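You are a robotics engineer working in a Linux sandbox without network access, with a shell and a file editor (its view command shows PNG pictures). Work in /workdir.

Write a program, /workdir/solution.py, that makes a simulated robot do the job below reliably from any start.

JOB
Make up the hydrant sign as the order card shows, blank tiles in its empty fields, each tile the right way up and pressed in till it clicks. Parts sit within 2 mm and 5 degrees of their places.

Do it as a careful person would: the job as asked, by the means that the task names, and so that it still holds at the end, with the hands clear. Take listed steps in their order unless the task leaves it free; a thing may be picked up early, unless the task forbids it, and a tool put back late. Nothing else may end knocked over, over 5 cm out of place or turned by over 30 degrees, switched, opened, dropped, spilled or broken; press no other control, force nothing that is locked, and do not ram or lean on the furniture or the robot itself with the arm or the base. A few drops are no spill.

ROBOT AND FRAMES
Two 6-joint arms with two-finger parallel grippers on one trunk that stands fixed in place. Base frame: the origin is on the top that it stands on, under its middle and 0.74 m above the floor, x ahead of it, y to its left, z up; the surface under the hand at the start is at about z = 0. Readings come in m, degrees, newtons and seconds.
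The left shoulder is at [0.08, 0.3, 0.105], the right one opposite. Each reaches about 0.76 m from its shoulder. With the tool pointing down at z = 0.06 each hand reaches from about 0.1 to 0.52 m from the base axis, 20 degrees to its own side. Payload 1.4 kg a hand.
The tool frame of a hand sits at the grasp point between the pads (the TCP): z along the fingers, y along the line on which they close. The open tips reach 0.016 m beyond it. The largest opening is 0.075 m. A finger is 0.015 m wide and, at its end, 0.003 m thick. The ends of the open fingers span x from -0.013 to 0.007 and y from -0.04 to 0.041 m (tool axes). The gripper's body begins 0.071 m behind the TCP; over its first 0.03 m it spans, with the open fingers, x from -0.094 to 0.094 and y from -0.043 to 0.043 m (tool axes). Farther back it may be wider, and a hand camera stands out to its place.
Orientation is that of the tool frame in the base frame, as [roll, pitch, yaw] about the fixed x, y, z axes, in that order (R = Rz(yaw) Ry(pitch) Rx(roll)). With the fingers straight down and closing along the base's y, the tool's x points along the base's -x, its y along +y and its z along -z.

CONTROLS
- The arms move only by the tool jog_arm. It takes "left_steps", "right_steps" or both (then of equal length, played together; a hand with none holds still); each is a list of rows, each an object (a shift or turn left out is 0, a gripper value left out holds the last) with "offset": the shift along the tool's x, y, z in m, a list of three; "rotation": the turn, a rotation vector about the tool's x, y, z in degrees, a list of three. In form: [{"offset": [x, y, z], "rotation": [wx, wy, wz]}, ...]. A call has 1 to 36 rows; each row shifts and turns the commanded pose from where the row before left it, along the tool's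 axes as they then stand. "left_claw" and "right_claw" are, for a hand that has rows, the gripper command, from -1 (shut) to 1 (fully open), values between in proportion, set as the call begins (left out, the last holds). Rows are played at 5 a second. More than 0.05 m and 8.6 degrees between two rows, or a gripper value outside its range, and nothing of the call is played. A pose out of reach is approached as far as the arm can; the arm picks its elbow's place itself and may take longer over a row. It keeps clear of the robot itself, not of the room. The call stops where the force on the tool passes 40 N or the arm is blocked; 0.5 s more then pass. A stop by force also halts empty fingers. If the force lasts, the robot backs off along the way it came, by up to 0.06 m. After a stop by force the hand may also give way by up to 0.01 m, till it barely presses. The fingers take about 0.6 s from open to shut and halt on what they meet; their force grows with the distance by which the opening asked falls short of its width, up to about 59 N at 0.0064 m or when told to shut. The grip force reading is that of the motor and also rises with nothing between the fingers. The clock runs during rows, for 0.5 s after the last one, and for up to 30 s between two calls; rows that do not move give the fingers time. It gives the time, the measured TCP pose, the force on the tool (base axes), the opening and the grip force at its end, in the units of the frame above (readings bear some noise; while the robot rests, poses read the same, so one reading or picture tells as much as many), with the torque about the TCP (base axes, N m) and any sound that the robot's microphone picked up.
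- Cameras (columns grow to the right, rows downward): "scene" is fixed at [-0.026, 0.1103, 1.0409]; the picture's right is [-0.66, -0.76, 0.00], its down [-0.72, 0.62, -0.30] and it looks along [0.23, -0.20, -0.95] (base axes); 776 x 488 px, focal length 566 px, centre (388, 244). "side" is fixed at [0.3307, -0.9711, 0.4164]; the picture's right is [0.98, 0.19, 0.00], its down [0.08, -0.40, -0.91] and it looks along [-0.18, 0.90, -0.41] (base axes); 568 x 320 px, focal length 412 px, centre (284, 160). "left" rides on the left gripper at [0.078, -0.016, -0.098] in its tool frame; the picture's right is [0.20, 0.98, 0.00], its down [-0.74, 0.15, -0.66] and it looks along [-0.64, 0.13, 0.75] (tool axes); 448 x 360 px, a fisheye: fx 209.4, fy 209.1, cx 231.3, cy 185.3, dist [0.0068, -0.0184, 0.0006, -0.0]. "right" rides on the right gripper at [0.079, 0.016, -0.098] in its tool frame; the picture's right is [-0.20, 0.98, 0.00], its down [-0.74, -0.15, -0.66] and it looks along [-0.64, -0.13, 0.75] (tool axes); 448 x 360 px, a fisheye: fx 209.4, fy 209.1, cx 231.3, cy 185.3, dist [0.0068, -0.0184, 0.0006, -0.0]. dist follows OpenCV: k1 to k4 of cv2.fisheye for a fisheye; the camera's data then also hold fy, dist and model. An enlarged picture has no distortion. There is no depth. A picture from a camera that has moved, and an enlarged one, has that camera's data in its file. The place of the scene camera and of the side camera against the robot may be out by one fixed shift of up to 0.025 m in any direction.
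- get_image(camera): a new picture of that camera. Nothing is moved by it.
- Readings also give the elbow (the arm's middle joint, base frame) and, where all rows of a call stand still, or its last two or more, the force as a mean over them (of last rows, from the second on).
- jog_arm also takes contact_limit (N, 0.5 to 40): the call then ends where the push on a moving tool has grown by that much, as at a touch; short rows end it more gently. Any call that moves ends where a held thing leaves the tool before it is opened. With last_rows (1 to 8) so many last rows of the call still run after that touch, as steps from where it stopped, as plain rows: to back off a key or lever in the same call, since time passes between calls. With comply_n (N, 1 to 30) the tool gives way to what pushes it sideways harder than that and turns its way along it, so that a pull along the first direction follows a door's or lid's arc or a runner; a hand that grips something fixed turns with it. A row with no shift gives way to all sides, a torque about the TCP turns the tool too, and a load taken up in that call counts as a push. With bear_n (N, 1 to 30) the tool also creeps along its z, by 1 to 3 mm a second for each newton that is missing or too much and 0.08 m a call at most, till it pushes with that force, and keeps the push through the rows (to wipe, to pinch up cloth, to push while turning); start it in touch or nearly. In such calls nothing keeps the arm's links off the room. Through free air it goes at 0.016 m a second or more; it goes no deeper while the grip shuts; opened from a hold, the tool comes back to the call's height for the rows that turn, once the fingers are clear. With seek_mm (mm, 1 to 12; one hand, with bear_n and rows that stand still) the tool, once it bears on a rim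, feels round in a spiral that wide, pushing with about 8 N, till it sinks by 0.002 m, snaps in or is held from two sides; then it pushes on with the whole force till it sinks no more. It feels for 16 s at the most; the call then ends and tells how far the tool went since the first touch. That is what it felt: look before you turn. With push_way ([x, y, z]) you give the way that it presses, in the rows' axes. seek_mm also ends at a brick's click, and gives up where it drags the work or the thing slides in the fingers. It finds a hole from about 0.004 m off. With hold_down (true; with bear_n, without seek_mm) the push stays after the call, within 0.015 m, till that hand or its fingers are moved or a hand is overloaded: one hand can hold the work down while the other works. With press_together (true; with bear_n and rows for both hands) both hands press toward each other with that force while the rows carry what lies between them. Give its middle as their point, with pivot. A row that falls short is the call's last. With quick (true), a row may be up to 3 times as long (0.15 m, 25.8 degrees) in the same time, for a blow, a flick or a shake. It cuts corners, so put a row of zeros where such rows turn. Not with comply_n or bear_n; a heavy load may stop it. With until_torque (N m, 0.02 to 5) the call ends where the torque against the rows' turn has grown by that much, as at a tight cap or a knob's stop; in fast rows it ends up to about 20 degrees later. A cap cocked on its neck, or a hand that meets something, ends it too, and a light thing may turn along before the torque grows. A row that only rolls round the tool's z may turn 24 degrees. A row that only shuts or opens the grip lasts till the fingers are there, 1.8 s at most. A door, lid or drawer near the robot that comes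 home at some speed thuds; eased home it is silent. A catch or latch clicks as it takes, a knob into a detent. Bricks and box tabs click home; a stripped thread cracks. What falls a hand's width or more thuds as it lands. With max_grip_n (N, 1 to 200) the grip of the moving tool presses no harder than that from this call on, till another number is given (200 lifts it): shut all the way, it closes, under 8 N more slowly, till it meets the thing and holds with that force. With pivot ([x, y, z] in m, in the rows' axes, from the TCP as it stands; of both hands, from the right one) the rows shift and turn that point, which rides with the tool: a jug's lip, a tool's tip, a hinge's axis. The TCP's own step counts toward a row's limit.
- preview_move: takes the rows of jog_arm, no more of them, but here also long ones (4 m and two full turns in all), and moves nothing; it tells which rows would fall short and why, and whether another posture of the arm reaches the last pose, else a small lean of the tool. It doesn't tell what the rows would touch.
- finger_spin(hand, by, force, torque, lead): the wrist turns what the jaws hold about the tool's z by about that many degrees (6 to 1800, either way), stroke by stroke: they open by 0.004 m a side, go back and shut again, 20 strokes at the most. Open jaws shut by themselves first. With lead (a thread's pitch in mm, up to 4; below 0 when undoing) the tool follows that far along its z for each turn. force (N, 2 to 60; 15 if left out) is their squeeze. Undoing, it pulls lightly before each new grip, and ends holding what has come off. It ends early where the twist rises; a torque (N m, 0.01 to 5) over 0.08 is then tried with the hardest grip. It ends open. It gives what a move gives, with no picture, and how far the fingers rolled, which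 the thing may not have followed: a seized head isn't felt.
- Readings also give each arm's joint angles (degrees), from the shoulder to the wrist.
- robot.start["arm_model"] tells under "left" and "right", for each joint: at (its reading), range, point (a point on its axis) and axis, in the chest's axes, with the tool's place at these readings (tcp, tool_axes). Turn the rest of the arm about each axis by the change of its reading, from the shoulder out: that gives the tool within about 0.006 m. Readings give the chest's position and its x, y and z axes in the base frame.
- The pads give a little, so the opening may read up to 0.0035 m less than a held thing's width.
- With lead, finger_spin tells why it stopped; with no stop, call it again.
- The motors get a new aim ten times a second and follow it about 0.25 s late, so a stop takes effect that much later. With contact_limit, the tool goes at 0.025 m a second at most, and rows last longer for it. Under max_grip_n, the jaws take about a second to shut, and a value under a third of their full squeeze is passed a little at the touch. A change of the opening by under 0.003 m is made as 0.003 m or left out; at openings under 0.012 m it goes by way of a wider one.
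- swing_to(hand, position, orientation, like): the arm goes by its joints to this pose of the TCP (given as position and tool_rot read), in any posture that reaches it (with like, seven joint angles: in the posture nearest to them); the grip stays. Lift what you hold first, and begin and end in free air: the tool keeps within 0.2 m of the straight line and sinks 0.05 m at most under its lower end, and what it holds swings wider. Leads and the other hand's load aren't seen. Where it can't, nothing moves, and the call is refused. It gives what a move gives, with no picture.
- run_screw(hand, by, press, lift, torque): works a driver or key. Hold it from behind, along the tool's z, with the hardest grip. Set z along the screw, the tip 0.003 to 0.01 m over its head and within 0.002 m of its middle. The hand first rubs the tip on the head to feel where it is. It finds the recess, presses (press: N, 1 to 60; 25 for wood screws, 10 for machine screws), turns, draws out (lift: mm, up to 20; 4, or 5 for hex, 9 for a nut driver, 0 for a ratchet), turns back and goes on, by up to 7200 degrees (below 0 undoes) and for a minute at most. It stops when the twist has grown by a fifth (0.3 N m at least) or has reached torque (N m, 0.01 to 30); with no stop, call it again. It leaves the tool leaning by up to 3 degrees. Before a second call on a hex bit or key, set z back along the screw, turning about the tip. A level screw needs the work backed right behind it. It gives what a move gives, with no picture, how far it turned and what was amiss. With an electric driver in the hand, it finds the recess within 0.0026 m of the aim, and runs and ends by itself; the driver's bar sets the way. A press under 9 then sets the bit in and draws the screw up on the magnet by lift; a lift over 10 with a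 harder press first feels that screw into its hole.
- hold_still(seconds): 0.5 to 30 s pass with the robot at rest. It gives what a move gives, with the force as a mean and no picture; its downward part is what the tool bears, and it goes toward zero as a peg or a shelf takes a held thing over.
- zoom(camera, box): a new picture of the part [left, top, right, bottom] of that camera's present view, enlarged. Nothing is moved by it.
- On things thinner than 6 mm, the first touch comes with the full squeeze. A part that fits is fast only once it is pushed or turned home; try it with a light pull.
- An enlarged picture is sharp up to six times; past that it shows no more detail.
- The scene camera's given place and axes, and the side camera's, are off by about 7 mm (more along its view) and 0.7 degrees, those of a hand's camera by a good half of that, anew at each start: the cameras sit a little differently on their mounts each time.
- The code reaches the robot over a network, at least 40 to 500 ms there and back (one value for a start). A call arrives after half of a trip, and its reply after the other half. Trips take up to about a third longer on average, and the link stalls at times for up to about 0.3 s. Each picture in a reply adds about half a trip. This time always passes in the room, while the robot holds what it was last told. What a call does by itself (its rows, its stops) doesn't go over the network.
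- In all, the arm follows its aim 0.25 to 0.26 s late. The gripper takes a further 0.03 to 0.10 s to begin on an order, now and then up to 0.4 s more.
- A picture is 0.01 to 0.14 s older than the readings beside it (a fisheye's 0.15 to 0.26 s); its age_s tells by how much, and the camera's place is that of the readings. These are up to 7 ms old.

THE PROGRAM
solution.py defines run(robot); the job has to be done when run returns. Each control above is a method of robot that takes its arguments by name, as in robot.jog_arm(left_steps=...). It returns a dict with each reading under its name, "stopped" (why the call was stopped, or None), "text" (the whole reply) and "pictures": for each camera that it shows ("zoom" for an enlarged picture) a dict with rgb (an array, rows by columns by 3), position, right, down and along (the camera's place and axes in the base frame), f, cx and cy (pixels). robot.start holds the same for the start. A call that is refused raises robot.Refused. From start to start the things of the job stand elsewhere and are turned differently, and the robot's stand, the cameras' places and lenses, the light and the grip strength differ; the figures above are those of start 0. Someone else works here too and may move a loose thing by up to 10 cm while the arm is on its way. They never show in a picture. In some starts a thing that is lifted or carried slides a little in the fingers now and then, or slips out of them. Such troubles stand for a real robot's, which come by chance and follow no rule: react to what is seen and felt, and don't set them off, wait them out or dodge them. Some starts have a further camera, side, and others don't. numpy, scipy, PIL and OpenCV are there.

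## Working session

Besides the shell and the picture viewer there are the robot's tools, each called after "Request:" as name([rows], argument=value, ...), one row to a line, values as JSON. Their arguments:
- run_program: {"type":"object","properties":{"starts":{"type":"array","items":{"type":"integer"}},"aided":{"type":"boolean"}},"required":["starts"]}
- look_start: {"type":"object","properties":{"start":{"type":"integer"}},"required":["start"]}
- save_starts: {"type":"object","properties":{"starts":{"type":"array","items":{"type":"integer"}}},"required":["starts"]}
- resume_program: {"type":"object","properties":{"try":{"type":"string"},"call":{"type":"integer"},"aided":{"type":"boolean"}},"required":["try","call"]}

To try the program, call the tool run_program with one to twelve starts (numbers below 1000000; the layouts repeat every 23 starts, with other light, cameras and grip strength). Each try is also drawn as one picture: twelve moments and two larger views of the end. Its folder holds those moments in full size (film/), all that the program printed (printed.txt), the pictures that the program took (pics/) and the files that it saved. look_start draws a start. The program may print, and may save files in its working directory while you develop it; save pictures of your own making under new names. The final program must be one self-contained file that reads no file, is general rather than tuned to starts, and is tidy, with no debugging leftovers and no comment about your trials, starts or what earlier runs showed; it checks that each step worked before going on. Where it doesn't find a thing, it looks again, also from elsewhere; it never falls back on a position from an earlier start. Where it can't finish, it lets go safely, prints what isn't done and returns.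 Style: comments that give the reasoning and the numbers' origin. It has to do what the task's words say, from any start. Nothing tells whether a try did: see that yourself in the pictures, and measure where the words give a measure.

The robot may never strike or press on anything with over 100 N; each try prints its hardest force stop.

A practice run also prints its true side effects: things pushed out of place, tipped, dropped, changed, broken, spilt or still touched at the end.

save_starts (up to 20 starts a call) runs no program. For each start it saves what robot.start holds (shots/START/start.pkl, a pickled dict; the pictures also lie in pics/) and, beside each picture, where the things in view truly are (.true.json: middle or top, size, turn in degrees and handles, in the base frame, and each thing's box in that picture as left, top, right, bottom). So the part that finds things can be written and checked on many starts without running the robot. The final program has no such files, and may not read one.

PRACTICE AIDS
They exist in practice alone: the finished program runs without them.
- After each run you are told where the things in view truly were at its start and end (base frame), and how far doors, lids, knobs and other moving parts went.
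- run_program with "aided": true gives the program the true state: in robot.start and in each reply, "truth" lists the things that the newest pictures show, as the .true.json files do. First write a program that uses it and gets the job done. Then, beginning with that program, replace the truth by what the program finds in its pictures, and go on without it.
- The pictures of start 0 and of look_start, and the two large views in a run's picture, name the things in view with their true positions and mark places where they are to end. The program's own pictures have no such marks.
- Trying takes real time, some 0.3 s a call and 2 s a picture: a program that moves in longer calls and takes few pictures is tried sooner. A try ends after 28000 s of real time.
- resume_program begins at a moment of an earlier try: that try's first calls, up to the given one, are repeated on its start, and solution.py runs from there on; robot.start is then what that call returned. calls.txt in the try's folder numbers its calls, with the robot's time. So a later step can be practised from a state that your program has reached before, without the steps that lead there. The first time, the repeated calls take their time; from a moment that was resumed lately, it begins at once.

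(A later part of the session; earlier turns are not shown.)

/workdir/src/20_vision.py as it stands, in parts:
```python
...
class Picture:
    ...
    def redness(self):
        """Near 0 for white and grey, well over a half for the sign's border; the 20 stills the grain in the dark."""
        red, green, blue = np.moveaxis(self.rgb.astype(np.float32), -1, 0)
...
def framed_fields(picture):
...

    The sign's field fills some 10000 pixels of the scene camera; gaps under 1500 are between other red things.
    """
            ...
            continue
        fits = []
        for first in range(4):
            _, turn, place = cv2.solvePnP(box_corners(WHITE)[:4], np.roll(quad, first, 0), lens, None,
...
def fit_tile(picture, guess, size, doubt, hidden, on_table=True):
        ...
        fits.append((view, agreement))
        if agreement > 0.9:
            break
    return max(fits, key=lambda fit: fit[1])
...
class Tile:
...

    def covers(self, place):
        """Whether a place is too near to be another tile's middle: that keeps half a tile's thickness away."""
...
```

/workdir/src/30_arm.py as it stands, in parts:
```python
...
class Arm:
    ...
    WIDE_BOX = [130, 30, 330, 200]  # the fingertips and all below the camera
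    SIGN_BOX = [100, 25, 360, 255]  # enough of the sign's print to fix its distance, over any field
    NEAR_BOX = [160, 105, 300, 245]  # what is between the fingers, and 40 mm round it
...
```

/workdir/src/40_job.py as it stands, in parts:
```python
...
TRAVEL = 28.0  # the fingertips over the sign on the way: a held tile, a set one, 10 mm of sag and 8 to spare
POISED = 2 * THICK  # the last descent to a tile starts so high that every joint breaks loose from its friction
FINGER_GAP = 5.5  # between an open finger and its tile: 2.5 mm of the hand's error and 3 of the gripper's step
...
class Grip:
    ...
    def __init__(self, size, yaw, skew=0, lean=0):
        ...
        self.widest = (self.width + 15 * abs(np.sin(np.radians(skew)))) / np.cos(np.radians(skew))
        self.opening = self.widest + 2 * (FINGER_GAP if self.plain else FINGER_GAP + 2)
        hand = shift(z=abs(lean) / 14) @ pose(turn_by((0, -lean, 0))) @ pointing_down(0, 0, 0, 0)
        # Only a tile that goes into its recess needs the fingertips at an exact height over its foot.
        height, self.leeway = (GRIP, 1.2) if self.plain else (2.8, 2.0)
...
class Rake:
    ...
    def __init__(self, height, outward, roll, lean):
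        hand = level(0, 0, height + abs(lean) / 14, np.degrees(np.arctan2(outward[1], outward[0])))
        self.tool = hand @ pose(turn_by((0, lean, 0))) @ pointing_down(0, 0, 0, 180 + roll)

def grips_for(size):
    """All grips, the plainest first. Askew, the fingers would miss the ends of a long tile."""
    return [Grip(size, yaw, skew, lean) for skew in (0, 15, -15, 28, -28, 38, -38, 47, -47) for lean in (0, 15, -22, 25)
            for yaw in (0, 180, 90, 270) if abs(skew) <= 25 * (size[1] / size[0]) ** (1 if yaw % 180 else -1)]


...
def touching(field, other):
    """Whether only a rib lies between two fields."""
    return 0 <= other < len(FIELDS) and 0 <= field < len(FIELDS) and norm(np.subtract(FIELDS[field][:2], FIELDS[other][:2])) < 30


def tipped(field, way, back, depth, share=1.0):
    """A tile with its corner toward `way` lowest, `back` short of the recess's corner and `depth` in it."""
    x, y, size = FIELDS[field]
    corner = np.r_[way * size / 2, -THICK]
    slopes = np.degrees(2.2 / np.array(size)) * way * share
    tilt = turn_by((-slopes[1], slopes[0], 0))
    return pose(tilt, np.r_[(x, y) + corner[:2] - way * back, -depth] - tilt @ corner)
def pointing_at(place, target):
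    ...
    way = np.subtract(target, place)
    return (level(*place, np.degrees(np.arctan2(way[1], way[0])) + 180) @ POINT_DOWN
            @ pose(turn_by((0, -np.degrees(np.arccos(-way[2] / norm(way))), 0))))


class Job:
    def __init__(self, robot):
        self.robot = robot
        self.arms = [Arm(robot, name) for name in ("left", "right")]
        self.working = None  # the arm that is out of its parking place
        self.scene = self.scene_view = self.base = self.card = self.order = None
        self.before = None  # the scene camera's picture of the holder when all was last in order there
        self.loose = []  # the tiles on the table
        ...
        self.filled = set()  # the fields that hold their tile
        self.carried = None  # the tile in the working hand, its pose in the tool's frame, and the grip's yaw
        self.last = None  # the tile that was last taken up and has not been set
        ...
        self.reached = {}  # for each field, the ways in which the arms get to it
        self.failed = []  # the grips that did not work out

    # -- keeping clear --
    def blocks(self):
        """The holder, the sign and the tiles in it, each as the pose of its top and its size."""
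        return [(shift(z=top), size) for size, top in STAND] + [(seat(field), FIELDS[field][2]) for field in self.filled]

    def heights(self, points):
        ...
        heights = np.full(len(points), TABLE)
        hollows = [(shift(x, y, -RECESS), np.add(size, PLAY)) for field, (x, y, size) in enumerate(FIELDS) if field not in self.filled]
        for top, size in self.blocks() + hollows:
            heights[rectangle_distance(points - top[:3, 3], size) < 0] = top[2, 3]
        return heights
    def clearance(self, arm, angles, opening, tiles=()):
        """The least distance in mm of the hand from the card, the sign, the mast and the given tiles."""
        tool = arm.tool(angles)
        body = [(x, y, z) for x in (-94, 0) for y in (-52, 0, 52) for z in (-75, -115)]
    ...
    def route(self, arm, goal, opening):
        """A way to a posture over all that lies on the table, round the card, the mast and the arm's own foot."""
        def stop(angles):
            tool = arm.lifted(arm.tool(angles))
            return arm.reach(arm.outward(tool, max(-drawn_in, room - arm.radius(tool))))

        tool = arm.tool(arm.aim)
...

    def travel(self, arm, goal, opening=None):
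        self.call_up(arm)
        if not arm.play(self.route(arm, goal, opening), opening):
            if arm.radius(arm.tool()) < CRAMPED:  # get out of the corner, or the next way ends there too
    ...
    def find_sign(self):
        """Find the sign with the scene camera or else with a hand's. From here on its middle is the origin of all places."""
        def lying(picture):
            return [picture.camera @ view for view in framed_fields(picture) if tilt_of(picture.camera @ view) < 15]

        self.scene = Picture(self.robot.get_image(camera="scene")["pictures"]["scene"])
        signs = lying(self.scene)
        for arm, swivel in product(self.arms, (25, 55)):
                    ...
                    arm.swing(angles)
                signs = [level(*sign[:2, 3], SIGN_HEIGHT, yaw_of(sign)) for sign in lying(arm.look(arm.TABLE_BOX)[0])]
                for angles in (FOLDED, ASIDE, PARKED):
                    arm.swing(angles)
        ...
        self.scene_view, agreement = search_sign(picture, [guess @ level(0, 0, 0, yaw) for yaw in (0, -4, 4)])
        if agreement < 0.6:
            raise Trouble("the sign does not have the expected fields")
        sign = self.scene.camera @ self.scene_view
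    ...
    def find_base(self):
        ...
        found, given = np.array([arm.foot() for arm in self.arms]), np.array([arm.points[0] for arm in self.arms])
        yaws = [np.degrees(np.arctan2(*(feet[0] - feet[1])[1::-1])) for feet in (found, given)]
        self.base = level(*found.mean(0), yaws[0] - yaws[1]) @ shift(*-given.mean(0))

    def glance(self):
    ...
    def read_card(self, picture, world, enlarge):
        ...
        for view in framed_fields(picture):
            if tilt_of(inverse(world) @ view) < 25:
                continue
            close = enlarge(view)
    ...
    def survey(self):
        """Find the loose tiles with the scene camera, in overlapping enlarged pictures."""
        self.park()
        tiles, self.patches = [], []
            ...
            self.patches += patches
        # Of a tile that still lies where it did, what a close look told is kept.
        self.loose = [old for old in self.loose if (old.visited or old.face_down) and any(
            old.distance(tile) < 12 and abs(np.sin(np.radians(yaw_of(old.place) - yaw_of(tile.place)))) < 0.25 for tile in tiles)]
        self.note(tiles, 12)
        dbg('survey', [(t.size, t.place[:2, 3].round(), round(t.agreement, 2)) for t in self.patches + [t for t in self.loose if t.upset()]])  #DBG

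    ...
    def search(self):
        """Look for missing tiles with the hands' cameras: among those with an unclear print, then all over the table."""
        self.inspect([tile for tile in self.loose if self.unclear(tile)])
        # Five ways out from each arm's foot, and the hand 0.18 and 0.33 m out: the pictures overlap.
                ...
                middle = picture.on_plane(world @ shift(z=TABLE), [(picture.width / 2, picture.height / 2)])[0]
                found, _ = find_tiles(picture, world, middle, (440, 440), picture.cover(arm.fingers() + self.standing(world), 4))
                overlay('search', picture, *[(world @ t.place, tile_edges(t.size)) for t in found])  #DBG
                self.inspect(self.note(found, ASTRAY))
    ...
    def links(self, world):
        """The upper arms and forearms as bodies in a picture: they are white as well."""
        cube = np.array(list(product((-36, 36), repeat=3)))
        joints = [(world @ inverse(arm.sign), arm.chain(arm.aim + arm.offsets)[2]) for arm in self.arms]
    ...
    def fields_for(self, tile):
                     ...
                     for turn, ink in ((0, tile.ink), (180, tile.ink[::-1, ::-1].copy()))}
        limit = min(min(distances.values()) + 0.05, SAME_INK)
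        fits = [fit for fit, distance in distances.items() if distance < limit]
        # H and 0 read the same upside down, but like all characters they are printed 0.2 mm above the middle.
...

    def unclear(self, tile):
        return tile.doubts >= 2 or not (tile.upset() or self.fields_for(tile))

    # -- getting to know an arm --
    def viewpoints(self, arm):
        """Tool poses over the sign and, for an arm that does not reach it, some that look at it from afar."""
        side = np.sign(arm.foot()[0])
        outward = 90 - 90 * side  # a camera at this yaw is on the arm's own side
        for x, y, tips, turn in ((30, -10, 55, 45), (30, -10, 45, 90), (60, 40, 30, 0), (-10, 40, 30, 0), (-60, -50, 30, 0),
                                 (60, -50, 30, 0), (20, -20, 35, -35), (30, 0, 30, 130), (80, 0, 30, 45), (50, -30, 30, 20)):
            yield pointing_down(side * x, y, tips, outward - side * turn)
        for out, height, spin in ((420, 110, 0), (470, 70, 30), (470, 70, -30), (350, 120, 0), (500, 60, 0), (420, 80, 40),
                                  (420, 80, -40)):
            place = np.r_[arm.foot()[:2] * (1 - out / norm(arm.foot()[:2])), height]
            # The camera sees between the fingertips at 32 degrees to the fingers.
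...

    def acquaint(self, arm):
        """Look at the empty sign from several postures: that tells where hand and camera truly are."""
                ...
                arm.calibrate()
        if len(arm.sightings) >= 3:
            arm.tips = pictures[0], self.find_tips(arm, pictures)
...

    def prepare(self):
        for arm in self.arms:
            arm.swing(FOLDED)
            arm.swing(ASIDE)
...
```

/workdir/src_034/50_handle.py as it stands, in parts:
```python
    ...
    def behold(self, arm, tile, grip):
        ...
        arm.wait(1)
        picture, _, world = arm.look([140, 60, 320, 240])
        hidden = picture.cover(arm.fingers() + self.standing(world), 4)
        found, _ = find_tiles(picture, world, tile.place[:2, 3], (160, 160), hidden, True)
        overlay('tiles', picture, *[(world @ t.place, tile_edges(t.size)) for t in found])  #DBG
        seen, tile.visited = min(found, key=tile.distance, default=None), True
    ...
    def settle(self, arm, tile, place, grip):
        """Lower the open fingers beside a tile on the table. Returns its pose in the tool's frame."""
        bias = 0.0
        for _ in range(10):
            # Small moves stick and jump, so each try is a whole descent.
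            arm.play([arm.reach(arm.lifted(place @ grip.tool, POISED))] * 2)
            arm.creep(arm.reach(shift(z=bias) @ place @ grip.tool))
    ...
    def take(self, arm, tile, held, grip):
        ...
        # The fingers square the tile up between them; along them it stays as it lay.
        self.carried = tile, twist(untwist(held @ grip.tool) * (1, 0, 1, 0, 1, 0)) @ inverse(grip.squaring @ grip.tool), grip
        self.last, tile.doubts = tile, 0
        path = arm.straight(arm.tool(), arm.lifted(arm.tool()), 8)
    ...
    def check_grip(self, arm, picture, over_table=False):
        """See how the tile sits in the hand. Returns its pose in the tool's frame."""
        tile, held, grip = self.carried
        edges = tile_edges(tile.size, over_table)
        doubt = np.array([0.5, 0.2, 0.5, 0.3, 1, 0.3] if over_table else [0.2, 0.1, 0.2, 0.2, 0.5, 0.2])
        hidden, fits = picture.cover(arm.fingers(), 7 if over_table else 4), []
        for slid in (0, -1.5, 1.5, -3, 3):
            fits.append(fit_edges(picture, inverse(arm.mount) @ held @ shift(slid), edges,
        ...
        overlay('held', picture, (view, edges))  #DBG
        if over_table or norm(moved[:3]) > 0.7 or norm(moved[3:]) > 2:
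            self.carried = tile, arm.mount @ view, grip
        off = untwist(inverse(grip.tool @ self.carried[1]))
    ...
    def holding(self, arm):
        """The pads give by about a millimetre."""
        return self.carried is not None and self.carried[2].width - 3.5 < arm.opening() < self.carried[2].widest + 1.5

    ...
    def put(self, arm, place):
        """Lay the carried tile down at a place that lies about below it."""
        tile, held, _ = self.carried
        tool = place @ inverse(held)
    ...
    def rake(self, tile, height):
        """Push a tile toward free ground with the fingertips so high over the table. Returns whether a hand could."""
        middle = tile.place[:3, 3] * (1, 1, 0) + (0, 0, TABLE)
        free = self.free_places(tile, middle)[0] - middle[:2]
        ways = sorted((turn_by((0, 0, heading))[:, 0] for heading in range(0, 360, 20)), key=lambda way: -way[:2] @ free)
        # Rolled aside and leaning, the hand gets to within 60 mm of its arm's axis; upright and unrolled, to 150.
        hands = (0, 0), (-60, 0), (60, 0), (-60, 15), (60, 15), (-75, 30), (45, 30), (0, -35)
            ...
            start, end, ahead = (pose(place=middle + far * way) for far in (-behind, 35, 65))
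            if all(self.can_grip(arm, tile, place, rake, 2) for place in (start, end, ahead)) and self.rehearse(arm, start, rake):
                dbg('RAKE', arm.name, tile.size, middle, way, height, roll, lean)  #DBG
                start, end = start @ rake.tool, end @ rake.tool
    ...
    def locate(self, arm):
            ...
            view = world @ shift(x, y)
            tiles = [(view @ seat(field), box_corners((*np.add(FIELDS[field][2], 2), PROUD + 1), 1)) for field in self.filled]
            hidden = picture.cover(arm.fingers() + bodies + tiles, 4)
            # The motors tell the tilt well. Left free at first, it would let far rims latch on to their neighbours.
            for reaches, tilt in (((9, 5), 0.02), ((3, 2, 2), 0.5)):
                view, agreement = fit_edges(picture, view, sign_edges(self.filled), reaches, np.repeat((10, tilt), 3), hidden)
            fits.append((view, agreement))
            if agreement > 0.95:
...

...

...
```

```bash
cd /workdir && python3 - <<'E'
import sys
sys.path.insert(0,'dev')
from ed import *
sub('src/20_vision.py',("well over a half for the sign's border","about 0.6 for the sign's border"),("fills some 10000 pixels","fills some 9000 pixels"))
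sub('src/40_job.py',
('''        self.opening = self.widest + 2 * (FINGER_GAP if self.plain else FINGER_GAP + 2)
        hand = shift(z=abs(lean) / 14) @ pose(turn_by((0, -lean, 0))) @ pointing_down(0, 0, 0, 0)
''','''        self.opening = self.widest + 2 * (FINGER_GAP if self.plain else FINGER_GAP + 2)
        hand = shift(z=abs(lean) * DIP) @ pose(turn_by((0, -lean, 0))) @ pointing_down(0, 0, 0, 0)
'''),
('''POISED = 2 * THICK''','''DIP = 1 / 14  # mm a degree: so far the corner of a leaning finger's rounded end sinks below its middle
POISED = 2 * THICK'''),
('''        hand = level(0, 0, height + abs(lean) / 14, np.degrees(np.arctan2(outward[1], outward[0])))
''','''        hand = level(0, 0, height + abs(lean) * DIP, heading(outward))
'''),
('''    """All grips, the plainest first. Askew, the fingers would miss the ends of a long tile."""
    return [Grip(size, yaw, skew, lean) for skew in (0, 15, -15, 28, -28, 38, -38, 47, -47) for lean in (0, 15, -22, 25)
            for yaw in (0, 180, 90, 270) if abs(skew) <= 25 * (size[1] / size[0]) ** (1 if yaw % 180 else -1)]
''','''    """All grips, the plainest first. Too far askew, the fingers would miss the ends of a long tile."""
    ways = product((0, 15, -15, 28, -28, 38, -38, 47, -47), (0, 15, -22, 25), (0, 180, 90, 270))
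    return [Grip(size, yaw, skew, lean) for skew, lean, yaw in ways
            if abs(skew) <= 25 * (size[1] / size[0]) ** (1 if yaw % 180 else -1)]
'''),
('''    """Whether only a rib lies between two fields."""
    return 0 <= other < len(FIELDS) and 0 <= field < len(FIELDS) and norm(np.subtract(FIELDS[field][:2], FIELDS[other][:2])) < 30
''','''    """Whether only a rib lies between two fields: their middles are then 27.4 mm apart at most, else 37 or more."""
    return {field, other} <= set(range(len(FIELDS))) and norm(np.subtract(FIELDS[field][:2], FIELDS[other][:2])) < 30
'''),
('''    """A tile with its corner toward `way` lowest, `back` short of the recess's corner and `depth` in it."""
''','''    """A tile with its corner toward `way` lowest, `back` short of the recess's corner and `depth` in it.

    With the whole `share` of the tilt each side rises by 2.2 mm, so only that corner is below the rim.
    """
'''),
('''    return (level(*place, np.degrees(np.arctan2(way[1], way[0])) + 180) @ POINT_DOWN
            @ pose(turn_by((0, -np.degrees(np.arccos(-way[2] / norm(way))), 0))))
''','''    lean = np.degrees(np.arccos(-way[2] / norm(way)))
    return level(*place, heading(way) + 180) @ POINT_DOWN @ pose(turn_by((0, -lean, 0)))
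'''),
('''class Job:
    def __init__''','''class Job:
    """What is known of the table, and all that is done on it."""

    def __init__'''),
('''        self.scene = self.scene_view = self.base = self.card = self.order = None
''','''        self.scene = self.scene_view = None  # the scene camera's whole picture, and its view of the sign
        self.base = self.card = None  # the poses of the robot's base and of the card
        self.order = None  # for each field, the ink that the card shows in it
'''),
('''its pose in the tool's frame, and the grip's yaw''','''its pose in the tool's frame, and the grip'''),
('''        self.failed = []  # the grips that did not work out
''','''        self.failed = []  # the arms and tool poses that did not work out
'''),
('''        return [(shift(z=top), size) for size, top in STAND] + [(seat(field), FIELDS[field][2]) for field in self.filled]
''','''        tiles = [(seat(field), FIELDS[field][2]) for field in self.filled]
        return [(shift(z=top), size) for size, top in STAND] + tiles
'''),
('''        hollows = [(shift(x, y, -RECESS), np.add(size, PLAY)) for field, (x, y, size) in enumerate(FIELDS) if field not in self.filled]
''','''        hollows = [(shift(x, y, -RECESS), np.add(size, PLAY))
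                   for field, (x, y, size) in enumerate(FIELDS) if field not in self.filled]
'''),
('''        """The least distance in mm of the hand from the card, the sign, the mast and the given tiles."""
''','''        """The least distance in mm of the hand from the card, the sign, the mast, the other arm and the given tiles.

        The gripper's body and the camera are boxes round their given places. The wrist's joints are balls and
        the mast and the other arm's shoulder are posts, each a little wider than the pictures show it.
        """
'''),
('''        """A way to a posture over all that lies on the table, round the card, the mast and the arm's own foot."""
''','''        """A way to a posture over all that lies on the table, round the card, the mast and the arm's own foot.

        Ever wider detours are tried till one leaves 12 mm, twice a known arm's error, or nearly as much as its ends do.
        """
'''),
('''    def travel(self, arm, goal, opening=None):
''','''    def travel(self, arm, goal, opening=None):
        """Go to a posture along a clear way."""
'''),
('''        """Find the sign with the scene camera or else with a hand's. From here on its middle is the origin of all places."""
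        def lying(picture):
''','''        """Find the sign with the scene camera or else with a hand's. It lies flat, and the card stands."""
        def flat_signs(picture):
'''),
('signs = lying(self.scene)','signs = flat_signs(self.scene)'),
('''                signs = [level(*sign[:2, 3], SIGN_HEIGHT, yaw_of(sign)) for sign in lying(arm.look(arm.TABLE_BOX)[0])]
''','''                signs = flat_signs(arm.look(arm.TABLE_BOX)[0])
                signs = [level(*sign[:2, 3], SIGN_HEIGHT, yaw_of(sign)) for sign in signs]
'''),
('''        if agreement < 0.6:
            raise Trouble("the sign does not''','''        if agreement < 0.6:  # most of the edges are rims of the recesses
            raise Trouble("the sign does not'''),
('''        yaws = [np.degrees(np.arctan2(*(feet[0] - feet[1])[1::-1])) for feet in (found, given)]
        self.base = level(*found.mean(0), yaws[0] - yaws[1]) @ shift(*-given.mean(0))
''','''        yaw = heading(found[0] - found[1]) - heading(given[0] - given[1])
        self.base = level(*found.mean(0), yaw) @ shift(*-given.mean(0))
'''),
('''            if tilt_of(inverse(world) @ view) < 25:
''','''            if tilt_of(inverse(world) @ view) < 25:  # the sign itself
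'''),
('''            if agreement > 0.9:
                self.order''','''            if agreement > 0.9:  # nothing of it is hidden
                self.order'''),
('''        """Find the loose tiles with the scene camera, in overlapping enlarged pictures."""
''','''        """Find the loose tiles with the scene camera, in nine enlarged pictures that overlap by over a tile."""
'''),
('''        # Of a tile that still lies where it did, what a close look told is kept.
        self.loose = [old for old in self.loose if (old.visited or old.face_down) and any(
            old.distance(tile) < 12 and abs(np.sin(np.radians(yaw_of(old.place) - yaw_of(tile.place)))) < 0.25 for tile in tiles)]
        self.note(tiles, 12)
''','''        # Of a tile that still lies where it did, what a close look told is kept.
        self.loose = [old for old in self.loose if (old.visited or old.face_down) and any(map(old.lies_as, tiles))]
        self.note(tiles, NARROW[0])
'''),
('''        """Look for missing tiles with the hands' cameras: among those with an unclear print, then all over the table."""
''','''        """Look for missing tiles with the hands' cameras: among those with an unclear print, then everywhere."""
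'''),
('''                found, _ = find_tiles(picture, world, middle, (440, 440), picture.cover(arm.fingers() + self.standing(world), 4))
''','''                hidden = picture.cover(arm.fingers() + self.standing(world), 4)
                found, _ = find_tiles(picture, world, middle, (440, 440), hidden)
'''),
('''        """The upper arms and forearms as bodies in a picture: they are white as well."""
''','''        """The upper arms and forearms, some 70 mm thick, as bodies in a picture: they are white as well."""
'''),
('''        limit = min(min(distances.values()) + 0.05, SAME_INK)
''','''        limit = min(min(distances.values()) + 0.05, SAME_INK)  # a 1 upside down is only 0.1 from an upright one
'''),
('''    def unclear(self, tile):
''','''    def unclear(self, tile):
        """Whether it is open what a tile is."""
'''),
('''        """Tool poses over the sign and, for an arm that does not reach it, some that look at it from afar."""
''','''        """Tool poses over the sign and, for an arm that does not reach it, some that look at it from afar.

        They differ in roll, reach and height, so that each joint's offset shows in a way of its own.
        """
'''),
('''        for x, y, tips, turn in ((30, -10, 55, 45), (30, -10, 45, 90), (60, 40, 30, 0), (-10, 40, 30, 0), (-60, -50, 30, 0),
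                                 (60, -50, 30, 0), (20, -20, 35, -35), (30, 0, 30, 130), (80, 0, 30, 45), (50, -30, 30, 20)):
''','''        for x, y, tips, turn in ((30, -10, 55, 45), (30, -10, 45, 90), (60, 40, 30, 0), (-10, 40, 30, 0),
                                 (-60, -50, 30, 0), (60, -50, 30, 0), (20, -20, 35, -35), (30, 0, 30, 130),
                                 (80, 0, 30, 45), (50, -30, 30, 20)):
'''),
('''        for out, height, spin in ((420, 110, 0), (470, 70, 30), (470, 70, -30), (350, 120, 0), (500, 60, 0), (420, 80, 40),
                                  (420, 80, -40)):
''','''        for out, height, spin in ((420, 110, 0), (470, 70, 30), (470, 70, -30), (350, 120, 0), (500, 60, 0),
                                  (420, 80, 40), (420, 80, -40)):
'''),
('''    def prepare(self):
''','''    def prepare(self):
        """Find the sign, read the card, get to know the arms, and find a tile for every field."""
'''))
between('src/40_job.py','    def acquaint(self, arm):','        if len(arm.sightings) >= 3:','''    def sight(self, arm, angles):
        """Look at the empty sign from a posture and learn from it. Returns the picture."""
        self.travel(arm, angles, OPENING)
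        arm.wait(1)
        picture, angles, view = arm.look(arm.WIDE_BOX)
        agreement = 0.0
        if arm.sightings:
            view, agreement = fit_edges(picture, view, sign_edges(), (12, 6, 3, 2), np.full(6, 100.0),
                                        picture.cover(arm.fingers(), 10))
        if agreement < 0.7:  # most of the given 6 degrees of error are in the wrist's pitch
            view, agreement = search_sign(picture, [
                inverse(arm.tool(angles + (0, 0, 0, pitch, 0, 0)) @ arm.mount) @ level(0, 0, z, yaw)
                for pitch in (-6, -3, 0, 3, 6) for z in (-8, 0, 8) for yaw in (-3, 0, 3)])
        dbg(arm.name, 'sight', agreement, angles); overlay('cal', picture, (view, sign_edges()))  #DBG
        if agreement > 0.7:
            arm.sightings.append((angles, view))
            arm.calibrate()
        return picture

    def acquaint(self, arm):
        """Find where hand and camera truly are. Three views fix the 15 unknowns; six leave as many to check them."""
        pictures = []
        for tool in self.viewpoints(arm):
            angles = arm.solve(tool)
            if len(arm.sightings) < 6 and angles is not None and self.clearance(arm, angles, OPENING) >= 12:
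                with suppress(Trouble):  # there are more viewpoints than are needed
                    pictures.append(self.sight(arm, angles))
''')
sub('src/20_vision.py',
('''    def covers(self, place):''','''    def lies_as(self, other):
        """Whether another sight of a tile is one of this: within the narrowest tile's width and 15 degrees."""
        turn = np.radians(yaw_of(self.place) - yaw_of(other.place))
        return self.distance(other) < NARROW[0] and abs(np.sin(turn)) < 0.25

    def covers(self, place):'''))

sub('src/50_handle.py',
('''        picture, _, world = arm.look([140, 60, 320, 240])
''','''        picture, _, world = arm.look(arm.TILE_BOX)
'''),
('''        """Lower the open fingers beside a tile on the table. Returns its pose in the tool's frame."""
''','''        """Lower the open fingers beside a tile on the table. Returns its pose in the tool's frame.

        Within 2.5 mm and 2 degrees, the pads hold it by most of their width and it can still be set level.
        """
'''),
('''        self.carried = tile, twist(untwist(held @ grip.tool) * (1, 0, 1, 0, 1, 0)) @ inverse(grip.squaring @ grip.tool), grip
''','''        off = twist(untwist(held @ grip.tool) * (1, 0, 1, 0, 1, 0))
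        self.carried = tile, off @ inverse(grip.squaring @ grip.tool), grip
'''),
('''        """See how the tile sits in the hand. Returns its pose in the tool's frame."""
''','''        """See how the tile sits in the hand. Returns its pose in the tool's frame.

        It can only slide along the pads and swing between them, so the fit leaves little else free. More than
        4 mm out, a quarter of a pad's width is off it; then it is laid down and gripped anew.
        """
'''),
('''        if over_table or norm(moved[:3]) > 0.7 or norm(moved[3:]) > 2:
''','''        if over_table or norm(moved[:3]) > 0.7 or norm(moved[3:]) > 2:  # less is the scatter of a fit on white
'''),
('''        """The pads give by about a millimetre."""
''','''        """Whether the opening is that of the carried tile; the pads give, by 3.5 mm at most."""
'''),
('''        """Lay the carried tile down at a place that lies about below it."""
''','''        """Lay the carried tile down at a place about below it, with 4 N: more than the joints' friction holds back."""
'''),
('''        """Push a tile toward free ground with the fingertips so high over the table. Returns whether a hand could."""
''','''        """Push a tile toward free ground with the fingertips so high over the table. Returns whether a hand could.

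        The stroke ends 35 mm beyond the tile's middle, and a tile's length more must be clear ahead.
        """
'''),
('''        ways = sorted((turn_by((0, 0, heading))[:, 0] for heading in range(0, 360, 20)), key=lambda way: -way[:2] @ free)
''','''        ways = sorted((turn_by((0, 0, yaw))[:, 0] for yaw in range(0, 360, 20)), key=lambda way: -way[:2] @ free)
'''),
('''            if all(self.can_grip(arm, tile, place, rake, 2) for place in (start, end, ahead)) and self.rehearse(arm, start, rake):
''','''            clear = all(self.can_grip(arm, tile, place, rake, 2) for place in (start, end, ahead))
            if clear and self.rehearse(arm, start, rake):
'''),
('''            tiles = [(view @ seat(field), box_corners((*np.add(FIELDS[field][2], 2), PROUD + 1), 1)) for field in self.filled]
''','''            tiles = [(view @ seat(field), box_corners((*np.add(FIELDS[field][2], 2), PROUD + 1), 1))
                     for field in self.filled]
'''),
('''                view, agreement = fit_edges(picture, view, sign_edges(self.filled), reaches, np.repeat((10, tilt), 3), hidden)
''','''                view, agreement = fit_edges(picture, view, edges, reaches, np.repeat((10, tilt), 3), hidden)
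'''),
('''        fits = []
        for x, y in product((0, -3, 3), repeat=2):''','''        edges, fits = sign_edges(self.filled), []
        for x, y in product((0, -3, 3), repeat=2):'''),
('''        """Dip the carried tile's corner into its recess, slide it into the recess's corner, and level it."""
''','''        """Dip the carried tile's corner into its recess, slide it into the recess's corner, and level it.

        The soft arm cannot be placed to the recess's play, but the walls can place the tile. The pushes are of
        4 to 7 N: over the joints' friction, and far under what would shift the tile in the fingers.
        Returns what turns true poses into the arm's own at this field.
        """
'''),
('''            for _ in range(4):
                self.check_hold(arm)
''','''            for _ in range(4):  # hover 7 mm up, till the corner is within 2 mm of its aim
                self.check_hold(arm)
'''),
('''            path = [aim(tipped(field, way, BACK, min(depth, 2)), down=min(down, (depth + 7) / 2)) for depth in range(-5, 10, 2)]
            path += [aim(tipped(field, way, (BACK, 0), 2), (0, push), down) for push in (2, 4, 6, 6)]
            path += [aim(tipped(field, way, 0, 2), push, down) for push in ((2, 5), (4, 3), (6, 1), (6, 1), (4, 4), (1, 6), (1, 6))]
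            path += [aim(tipped(field, way, 0, 2 + share, 1 - share), (2, 2), down + 2 * share) for share in (0.25, 0.5, 0.75, 1, 1)]
''','''            # Down, across to one wall, along it to the other and back to the first, then level.
            path = [aim(tipped(field, way, BACK, min(depth, 2)), down=min(down, (depth + 7) / 2))
                    for depth in range(-5, 10, 2)]
            path += [aim(tipped(field, way, (BACK, 0), 2), (0, push), down) for push in (2, 4, 6, 6)]
            path += [aim(tipped(field, way, 0, 2), push, down)
                     for push in ((2, 5), (4, 3), (6, 1), (6, 1), (4, 4), (1, 6), (1, 6))]
            path += [aim(tipped(field, way, 0, 2 + share, 1 - share), (2, 2), down + 2 * share)
                     for share in (0.25, 0.5, 0.75, 1, 1)]
'''),
('''            if np.abs(off[:2]).max() < 2.2 and off[2] < 2.8 and self.holding(arm):
''','''            # In the recess it stands 1.1 mm over its seat, on the rim 4 mm and pushed well aside.
            if np.abs(off[:2]).max() < 2.2 and off[2] < 2.8 and self.holding(arm):
'''),
('''        """Press a tile home with the tips of the shut fingers, harder by steps till it snaps."""
''','''        """Press a tile home with the tips of the shut fingers, harder by steps till it snaps.

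        Push fits take 5 to 45 N, and the joints' friction up to 10 N more.
        """
'''),
('''        arm.play([aim(PROUD + 10)] * 3 + [aim(PROUD + 7), aim(PROUD + 4, 1), aim(PROUD + 2, 3)] + [aim(PROUD + 1, 4)] * 2, 0)
''','''        descent = (10, 0), (10, 0), (10, 0), (7, 0), (4, 1), (2, 3), (1, 4), (1, 4)  # the fingers shut in three rows
        arm.play([aim(PROUD + height, down) for height, down in descent], 0)
'''),
('''        if tips[2] > 3:
''','''        if tips[2] > 3:  # as above: 1.1 mm in the recess, 4 on its rim
'''),
('''            self.last.face_down = True
''','''            self.last.face_down = True  # its back has no catch
'''))
sub('src/30_arm.py',
('''    SIGN_BOX =''','''    TILE_BOX = [140, 60, 320, 240]  # from travelling height, a tile below the hand and ASTRAY round it
    SIGN_BOX ='''))

sub('src/60_plan.py',
('''            may_wait(other, field) for other in (field - 1, field + 1) if touching(field, other) and other not in self.filled)]
''','''            may_wait(other, field) for other in {field - 1, field + 1} - self.filled if touching(field, other))]
'''),
('''            fits[row] = [tile.upset() and size == tile.kind() for _, _, size in FIELDS]  # it may be any tile of its size
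''','''            fits[row] = [tile.upset() and size == tile.kind() for _, _, size in FIELDS]  # its print does not show
'''),
('''    def has_failed(self, arm, tool):
''','''    def has_failed(self, arm, tool):
        """Whether a pose has failed before, as nearly as two looks at one tile agree: 8 mm and 6 degrees."""
'''),
('''        others = [other for other in self.loose if other is not tile and norm(other.place[:2, 3] - place[:2, 3]) < 200]
''','''        # No part of the hand comes low farther than 200 mm from its fingers.
        others = [other for other in self.loose if other is not tile and norm(other.place[:2, 3] - place[:2, 3]) < 200]
'''),
('''        for lean in (0, 6, -6, 12, -12):
            if field not in self.reached:
                ways = [(arm.name, yaw, way) for arm, yaw, way in product(self.arms, (0, 180), product((1, -1), repeat=2))
                        if len(arm.sightings) >= 3 and all(arm.solve(shift(z=10) @ arm.outward(
                            tipped(field, np.array(way), 0, 0, share) @ Grip(FIELDS[field][2], yaw, 0, lean).tool, 12), 4)
                            is not None for share in (0, 1))]
                if ways:
''','''        def reaches(arm, yaw, way, lean):
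            grip = Grip(FIELDS[field][2], yaw, 0, lean)
            tools = (tipped(field, np.array(way), 0, 0, share) @ grip.tool for share in (0, 1))
            return all(arm.solve(shift(z=10) @ arm.outward(tool, 12), 4) is not None for tool in tools)

        known = [arm for arm in self.arms if len(arm.sightings) >= 3]
        for lean in (0, 6, -6, 12, -12):
            if field not in self.reached:
                ways = [(arm.name, yaw, way) for arm, yaw, way in product(known, (0, 180), product((1, -1), repeat=2))
                        if reaches(arm, yaw, way, lean)]
                if ways:
'''),
('''        return self.corners_for(arm, field, yaw) and not self.has_failed(arm, seat(field) @ self.grip_for(field, yaw).tool)
''','''        tool = seat(field) @ self.grip_for(field, yaw).tool
        return self.corners_for(arm, field, yaw) and not self.has_failed(arm, tool)
'''),
('''    def by_turn(self):
''','''    def by_turn(self):
        """The arms, the working one first: changing over takes as long as a move."""
'''),
('''        """Places on the table where a tile would lie well apart from all else, the nearest first."""
''','''        """Places on the table where a tile would lie well apart from all else, the nearest first.

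        They lie within the given reach of a hand that points down. Between two tiles' middles, 62 mm leave room
        for an open finger whichever way they are turned.
        """
'''),
('''        """A grip for this arm, and a place to lay a tile that will do for one of the takers, even if it lies 10 degrees off."""
''','''        """A move that lays a tile where it will do for one of the takers, even if it comes to lie 10 degrees off.

        Beyond 470 mm from its foot no arm points its hand down.
        """
'''),
('''        """The next move: arm, tile, grip, and a field with the tile's turn or else a place."""
''','''        """The next move: arm, tile, grip, and a field with the tile's turn or else a place.

        Tiles with 3 mm of room round the fingers go first, and so make room for the others. In the end a
        finger may brush a neighbour, which only slides.
        """
'''),
('''                        setters = [other for other in self.arms
                                   if any(self.can_set(other, field, yaw) for field, _ in fits for yaw in (0, 180))]
                        move = self.relay(arm, tile, room, setters, lambda place: any(self.ways_in(tile, place, fits, 8)))
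                        if move:
''','''                        move = self.plan_relay(arm, tile, fits, room)
                        if move:
'''),
('''    def rolls(self, tile, place, room):
        """The arms and grips that can roll a tile at a place. One that was just stood up has to go on the same way round."""
''','''    def plan_relay(self, arm, tile, fits, room):
        """A move that lays a tile where an arm can take it to one of its fields, with 8 mm for this arm's error."""
        setters = [other for other in self.arms
                   if any(self.can_set(other, field, yaw) for field, _ in fits for yaw in (0, 180))]
        return self.relay(arm, tile, room, setters, lambda place: any(self.ways_in(tile, place, fits, 8)))

    def rolls(self, tile, place, room):
        """The arms and grips that can roll a tile at a place. One just stood up has to go on the same way round."""
'''),
('''            # With the camera toward the arm's foot the swung hand points outward, and the wrist is far from the shoulder.
''','''            # With its camera toward the arm's foot the swung hand points outward, which the wrist does easily.
'''),
('''                heading = level(*spot, 0, np.degrees(np.arctan2(inward[1], inward[0])) + aside)
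                swung = grip.swung(lying(tile.size, heading @ level(0, 0, 0, -grip.yaw)))
''','''                place = level(*spot, 0, heading(inward) + aside)
                swung = grip.swung(lying(tile.size, place @ level(0, 0, 0, -grip.yaw)))
'''),
('lying(onward.size, heading), onward','lying(onward.size, place), onward'),
('''        if tile.place is not expected or not (goal in self.fields_for(tile) if to_field else self.fields_for(tile) == fits):
''','''        same_print = goal in self.fields_for(tile) if to_field else self.fields_for(tile) == fits
        if tile.place is not expected or not same_print:
'''),
('''        if not (to_field or self.rehearse(arm, goal @ grip.squaring, grip)):  # from here, it is the way the tile would go
''','''        if not (to_field or self.rehearse(arm, goal @ grip.squaring, grip)):  # only now from where the tile starts
'''),
('''                self.bring(arm, next(place for place in places if self.rehearse(arm, place, grip)) @ inverse(grip.squaring))
            here = arm.tool() @ held
            self.put(arm, shift(z=self.heights(carry(here, box_corners(tile.size))).max() - TABLE) @ lying(tile.size, here))
''','''                place = next(place for place in places if self.rehearse(arm, place, grip))
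                self.bring(arm, place @ inverse(grip.squaring))
            here = arm.tool() @ held
            ground = self.heights(carry(here, box_corners(tile.size))).max()
            self.put(arm, shift(z=ground - TABLE) @ lying(tile.size, here))
'''),
('for place in places if self.can_grip(arm, tile, place, grip, 8)), 20)','for place in places if self.can_grip(arm, tile, place, grip, 8)), REFUSALS)'),
('''        stray = edgewise if edgewise.agreement > flat.agreement + 0.1 else flat
''','''        stray = edgewise if edgewise.agreement > flat.agreement + 0.1 else flat  # on edge is the rarer
'''),
('''            self.loose = [tile for tile in self.loose if tile.distance(stray) > 15]
''','''            self.loose = [tile for tile in self.loose if tile.distance(stray) > 15]  # itself, at the wrong height
'''),
('''        """A blank too many, where a printed tile is missing, is that tile's back: the one that lies where none did before."""
''','''        """A blank too many, while a printed tile is missing, is that tile's back: the one where none lay before."""
'''),
('''            blanks = [tile for tile in self.loose if tile.size == size and tile.blank() and not tile.upset() and tile.doubts < 1]
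''','''            blanks = [tile for tile in self.loose
                      if tile.size == size and tile.blank() and not tile.upset() and tile.doubts < 1]
'''),
('''        """Rake a tile that no grip takes out of its corner, or one that fell on another off it. Returns whether a hand did."""
''','''        """Rake out a tile that no grip takes, or rake apart two that lie on each other. Returns whether a hand did.

        A falling tile bounces and slides, but not beyond 150 mm.
        """
'''),
('''        strokes = [(tile, THICK / 2) for tile in stuck if norm(self.free_places(tile, tile.place[:3, 3])[0] - tile.place[:2, 3]) > 20]
''','''        strokes = [(tile, THICK / 2) for tile in stuck  # unless it is on a free place already, which are 20 mm apart
                   if norm(self.free_places(tile, tile.place[:3, 3])[0] - tile.place[:2, 3]) > 20]
'''),
('''            height = THICK + 3 - 3 * (self.strokes % 3)  # the first stroke passes over flat tiles, the next ones go lower
''','''            height = THICK + 3 - 3 * (self.strokes % 3)  # the first stroke passes over flat tiles, the next go lower
'''),
('''            strokes += [(heap, height) for heap in heaps if any(norm(heap.place[:2, 3] - spot) < 150 for spot in self.lost)]
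''','''            strokes += [(heap, height) for heap in heaps
                        if any(norm(heap.place[:2, 3] - spot) < 150 for spot in self.lost)]
'''),
('''                        troubles += 3
''','''                        troubles += 3  # starting afresh is worth only a few tries
'''),
('''                moves += 1 if self.step(*move) else 0.05
            except (Trouble, self.robot.Refused) as trouble:
                dbg('TROUBLE', trouble); checkpoint(self, 'trouble')  #DBG
''','''                moves += 1 if self.step(*move) else 1 / REFUSALS
            except Exception:  # a refused call, or a fit that breaks down on an odd picture, is a mishap like any other
                dbg('TROUBLE', traceback.format_exc().splitlines()[-1] if 'Trouble' in traceback.format_exc().splitlines()[-1] else traceback.format_exc()); checkpoint(self, 'trouble')  #DBG
'''),
('''                if ink_distance(self.order[field], ink) > 2 * SAME_INK:
''','''                if ink_distance(self.order[field], ink) > SAME_INK:
'''),
('''            print(f"Not done: fields {sorted(field + 1 for field in wrong)}, counted in reading order, are not as the card shows.")
''','''            numbers = ", ".join(str(field + 1) for field in sorted(wrong))
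            print(f"Not done: these fields, counted in reading order, are not as the card shows: {numbers}.")
'''))
E
python3 dev/build.py final; awk 'length>120' solution.py; grep -h " final " runs/0{26,28,34}_*/out.txt | awk '{print $NF}' | sort -n | tail -5; python3 -c "import ast;ast.parse(open('solution.py').read())"; cat dev/dry.py | head -30
```

```text
0.04
0.04
0.04
0.05
0.13
from sol import *
import sys,time
def dry(job):
    n=0;t0=time.time();sw=0;log=[]
    while len(job.filled)<17:
        m=job.plan()
        if m is None: log.append('NONE'+str(job.open_fields())); break
        arm,tile,grip,goal=m; yaw=grip.yaw
        sw+=job.working is not arm; job.working=arm
        if isinstance(goal,tuple): job.filled.add(goal[0]); job.loose.remove(tile); log.append(f'{arm.name[0]}{goal[0]}')
        else: log.append(f'{arm.name[0]}[{tile.place[0,3]:.0f},{tile.place[1,3]:.0f}>{goal[0,3]:.0f},{goal[1,3]:.0f} g{yaw}]'); tile.place=goal
        n+=1
        if n>40: break
    print(' '.join(log),'switches',sw,'cpu',round(time.time()-t0,1))
for f in sys.argv[1:]:
    job,_=restore(f)
    job.__dict__.update(reached={},failed=[],carried=None)
    for t in job.loose: t.rise=0; t.place[2,3]=TABLE+THICK
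    dry(job)
    if len(job.filled)<17:
        for t in job.loose:
            print(t.size,untwist(t.place),job.fields_for(t),[(a.name,round(norm((t.place[:3,3]-a.foot())[:2])),sum(job.can_grip(a,t,t.place,g,-1) for g in grips_for(t.size))) for a in job.arms])
        print([(a.name,f,y) for a in job.arms for f in job.open_fields() for y in (0,180) if job.can_set(a,f,y)])
```

```bash
cd /workdir && grep " final " runs/0{26,28,34}_*/out.txt | awk '$NF>0.045'; grep -n "press(\|\"snap\"" src/*.py | head
```

```text
runs/034_start63/out.txt:[1874 2738s] final 4 0.13
runs/034_start64/out.txt:[1517 2234s] final 4 0.05
src/30_arm.py:205:                with suppress(Trouble):  # close to its body the robot refuses every swing
src/40_job.py:198:            with suppress(Trouble):
src/40_job.py:359:                        with suppress(Trouble):
src/40_job.py:454:                with suppress(Trouble):  # there are more viewpoints than are needed
src/50_handle.py:222:    def press(self, arm, field, drift):
src/50_handle.py:244:            if "snap" in arm.heard or not arm.play([aim(PROUD, down - 3)] + [aim(PROUD, down)] * 2):
src/50_handle.py:248:        if "snap" not in arm.heard:
src/60_plan.py:183:        with suppress(Trouble):
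src/60_plan.py:227:            self.press(arm, field, self.insert(arm, field, turn))
src/60_plan.py:249:            with suppress(Trouble, StopIteration):
```

```bash
cd /workdir && python3 dev/build.py lib; cat > dev/t36.py <<'E'
import sys,glob
sys.path.insert(0,'dev')
from sol import *
rows=[]
for f in sorted(glob.glob('runs/02[1-9]*/c*prep.pkl')+glob.glob('runs/03*/c*prep.pkl')):
    job,_=restore(f); worst=(0,None); num=None; marg=9
    for t in job.loose:
        if len(t.size)>2: continue
        d=sorted((round(ink_distance(job.order[k],ink),2),k,turn) for k in range(17) if FIELDS[k][2]==t.size for turn,ink in((0,t.ink),(180,t.ink[::-1,::-1].copy())))
        if t.size==NUMBER: num=[x[0] for x in d]
        elif d[0][0]>worst[0]: worst=d[0]
    print(f[5:16],'num',num,'worst',worst[:2],end=' | ')
    rows.append(job.order[4])
    if len(rows)%2==0: print()
cv2.imwrite('view/m.jpg',cv2.resize(255-255*np.vstack([np.hstack(rows[i:i+7]) for i in range(0,len(rows)-6,7)]),None,fx=1.5,fy=1.5))
E
python3 dev/t36.py
```

```text
021_start0/ num [0.03, 0.32] worst (0.01, 16) | 021_start13 num [0.02, 0.32] worst (0.56, 6) | 
021_start19 num [0.03, 0.32] worst (0.02, 7) | 021_start6/ num [0.02, 0.32] worst (0.49, 6) | 
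022_start25 num [0.03, 0.32] worst (0.02, 7) | 022_start26 num [0.02, 0.32] worst (0.02, 7) | 
022_start27 num [0.02, 0.31] worst (0.01, 6) | 022_start28 num [0.02, 0.31] worst (0.01, 6) | 
022_start30 num [0.03, 0.32] worst (0.03, 7) | 022_start31 num [0.02, 0.3] worst (0.02, 2) | 
022_start32 num [0.03, 0.32] worst (0.01, 6) | 022_start33 num [0.02, 0.32] worst (0.01, 16) | 
023_start0/ num [0.04, 0.33] worst (0.02, 1) | 023_start13 num [0.02, 0.32] worst (0.01, 14) | 
023_start19 num [0.03, 0.32] worst (0.02, 2) | 023_start6/ num [0.02, 0.32] worst (0.01, 14) | 
024_start0/ num [0.04, 0.33] worst (0.02, 1) | 024_start14 num [0.02, 0.31] worst (0.03, 7) | 
024_start16 num [0.03, 0.32] worst (0.01, 14) | 024_start6/ num [0.02, 0.32] worst (0.01, 14) | 
025_start10 num [0.04, 0.37] worst (0.02, 2) | 025_start14 num [0.02, 0.31] worst (0.03, 7) | 
025_start16 num [0.03, 0.32] worst (0.01, 14) | 025_start9/ num [0.03, 0.33] worst (0.01, 1) | 
026_start10 num [0.03, 0.35] worst (0.02, 2) | 026_start11 num [0.03, 0.34] worst (0.02, 2) | 
026_start16 num [0.03, 0.32] worst (0.01, 14) | 026_start2/ num [0.03, 0.31] worst (0.01, 2) | 
026_start20 num [0.03, 0.32] worst (0.02, 7) | 026_start9/ num [0.03, 0.33] worst (0.01, 1) | 
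027_start3/ num [0.03, 0.31] worst (0.01, 16) | 027_start4/ num [0.03, 0.32] worst (0.02, 2) | 
027_start5/ num [0.02, 0.33] worst (0.02, 2) | 027_start7/ num [0.03, 0.32] worst (0.02, 7) | 
028_start49 num [0.03, 0.32] worst (0.01, 16) | 028_start50 num [0.03, 0.33] worst (0.02, 7) | 
028_start51 num [0.02, 0.33] worst (0.01, 6) | 028_start53 num [0.02, 0.31] worst (0.01, 1) | 
028_start54 num [0.02, 0.31] worst (0.01, 14) | 028_start58 num [0.02, 0.31] worst (0.01, 14) | 
034_start47 num [0.03, 0.31] worst (0.01, 8) | 034_start61 num [0.03, 0.31] worst (0.01, 16) | 
034_start63 num [0.11, 0.4] worst (0.03, 15) | 034_start64 num [0.04, 0.36] worst (0.02, 2) | 
034_start67 num [0.03, 0.33] worst (0.02, 7) | 034_start68 num [0.03, 0.31] worst (0.01, 0) | [ WARN:0@7.512] global loadsave.cpp:1063 imwrite_ Unsupported depth image for selected encoder is fallbacked to CV_8U.
```

View /workdir/view/m.jpg

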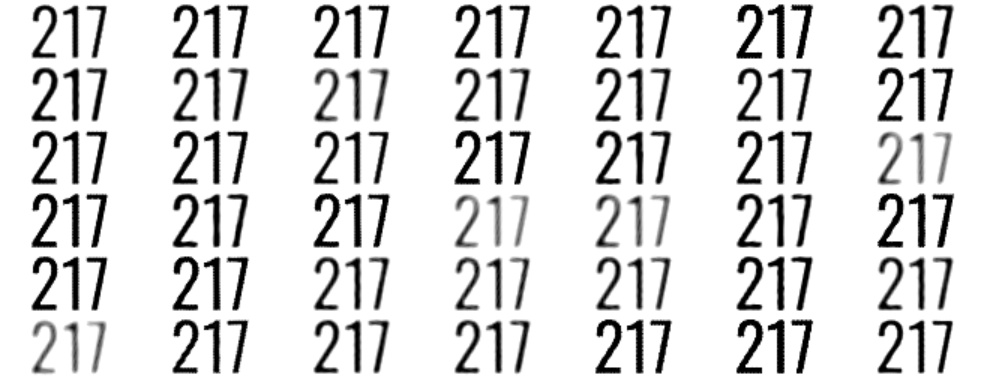

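```bash
cd /workdir && cat > dev/t37.py <<'E'
import sys,glob
sys.path.insert(0,'dev')
from sol import *
import sol
job,_=restore(glob.glob('runs/034_start63/c*prep.pkl')[0])
t=[t for t in job.loose if t.size==NUMBER][0]
print(norm(t.ink),norm(job.order[4]),t.ink.max(),job.order[4].max())
fs=sorted(glob.glob('runs/034_start63/r*_card.pkl')); print(fs)
ims=[]
for f in fs:
    p,(v,)=rawpic(f); flat=p.flatten(v,SIGN,2,p.rgb)[0][...,::-1]; ims.append(flat)
    print(p.focal,norm(v[:3,3]))
ink=np.zeros((400,500),np.float32)
for (x,y,s),o in zip(FIELDS,job.order):
    r=int(200-2*y-o.shape[0]/2); c=int(250+2*x-o.shape[1]/2); ink[r:r+o.shape[0],c:c+o.shape[1]]=o
ims.append(cv2.cvtColor((255-255*ink).astype(np.uint8),cv2.COLOR_GRAY2BGR))
cv2.imwrite('view/m.jpg',np.hstack(ims[-2:]))
E
python3 dev/t37.py
```

```text
21.083261489868164 7.334778785705566 1.0 0.66444653
['runs/034_start63/r0015_card.pkl', 'runs/034_start63/r0088_card.pkl']
[186.6 186.6] 329.6149450698369
[189.9 189.9] 327.97854071103166
```

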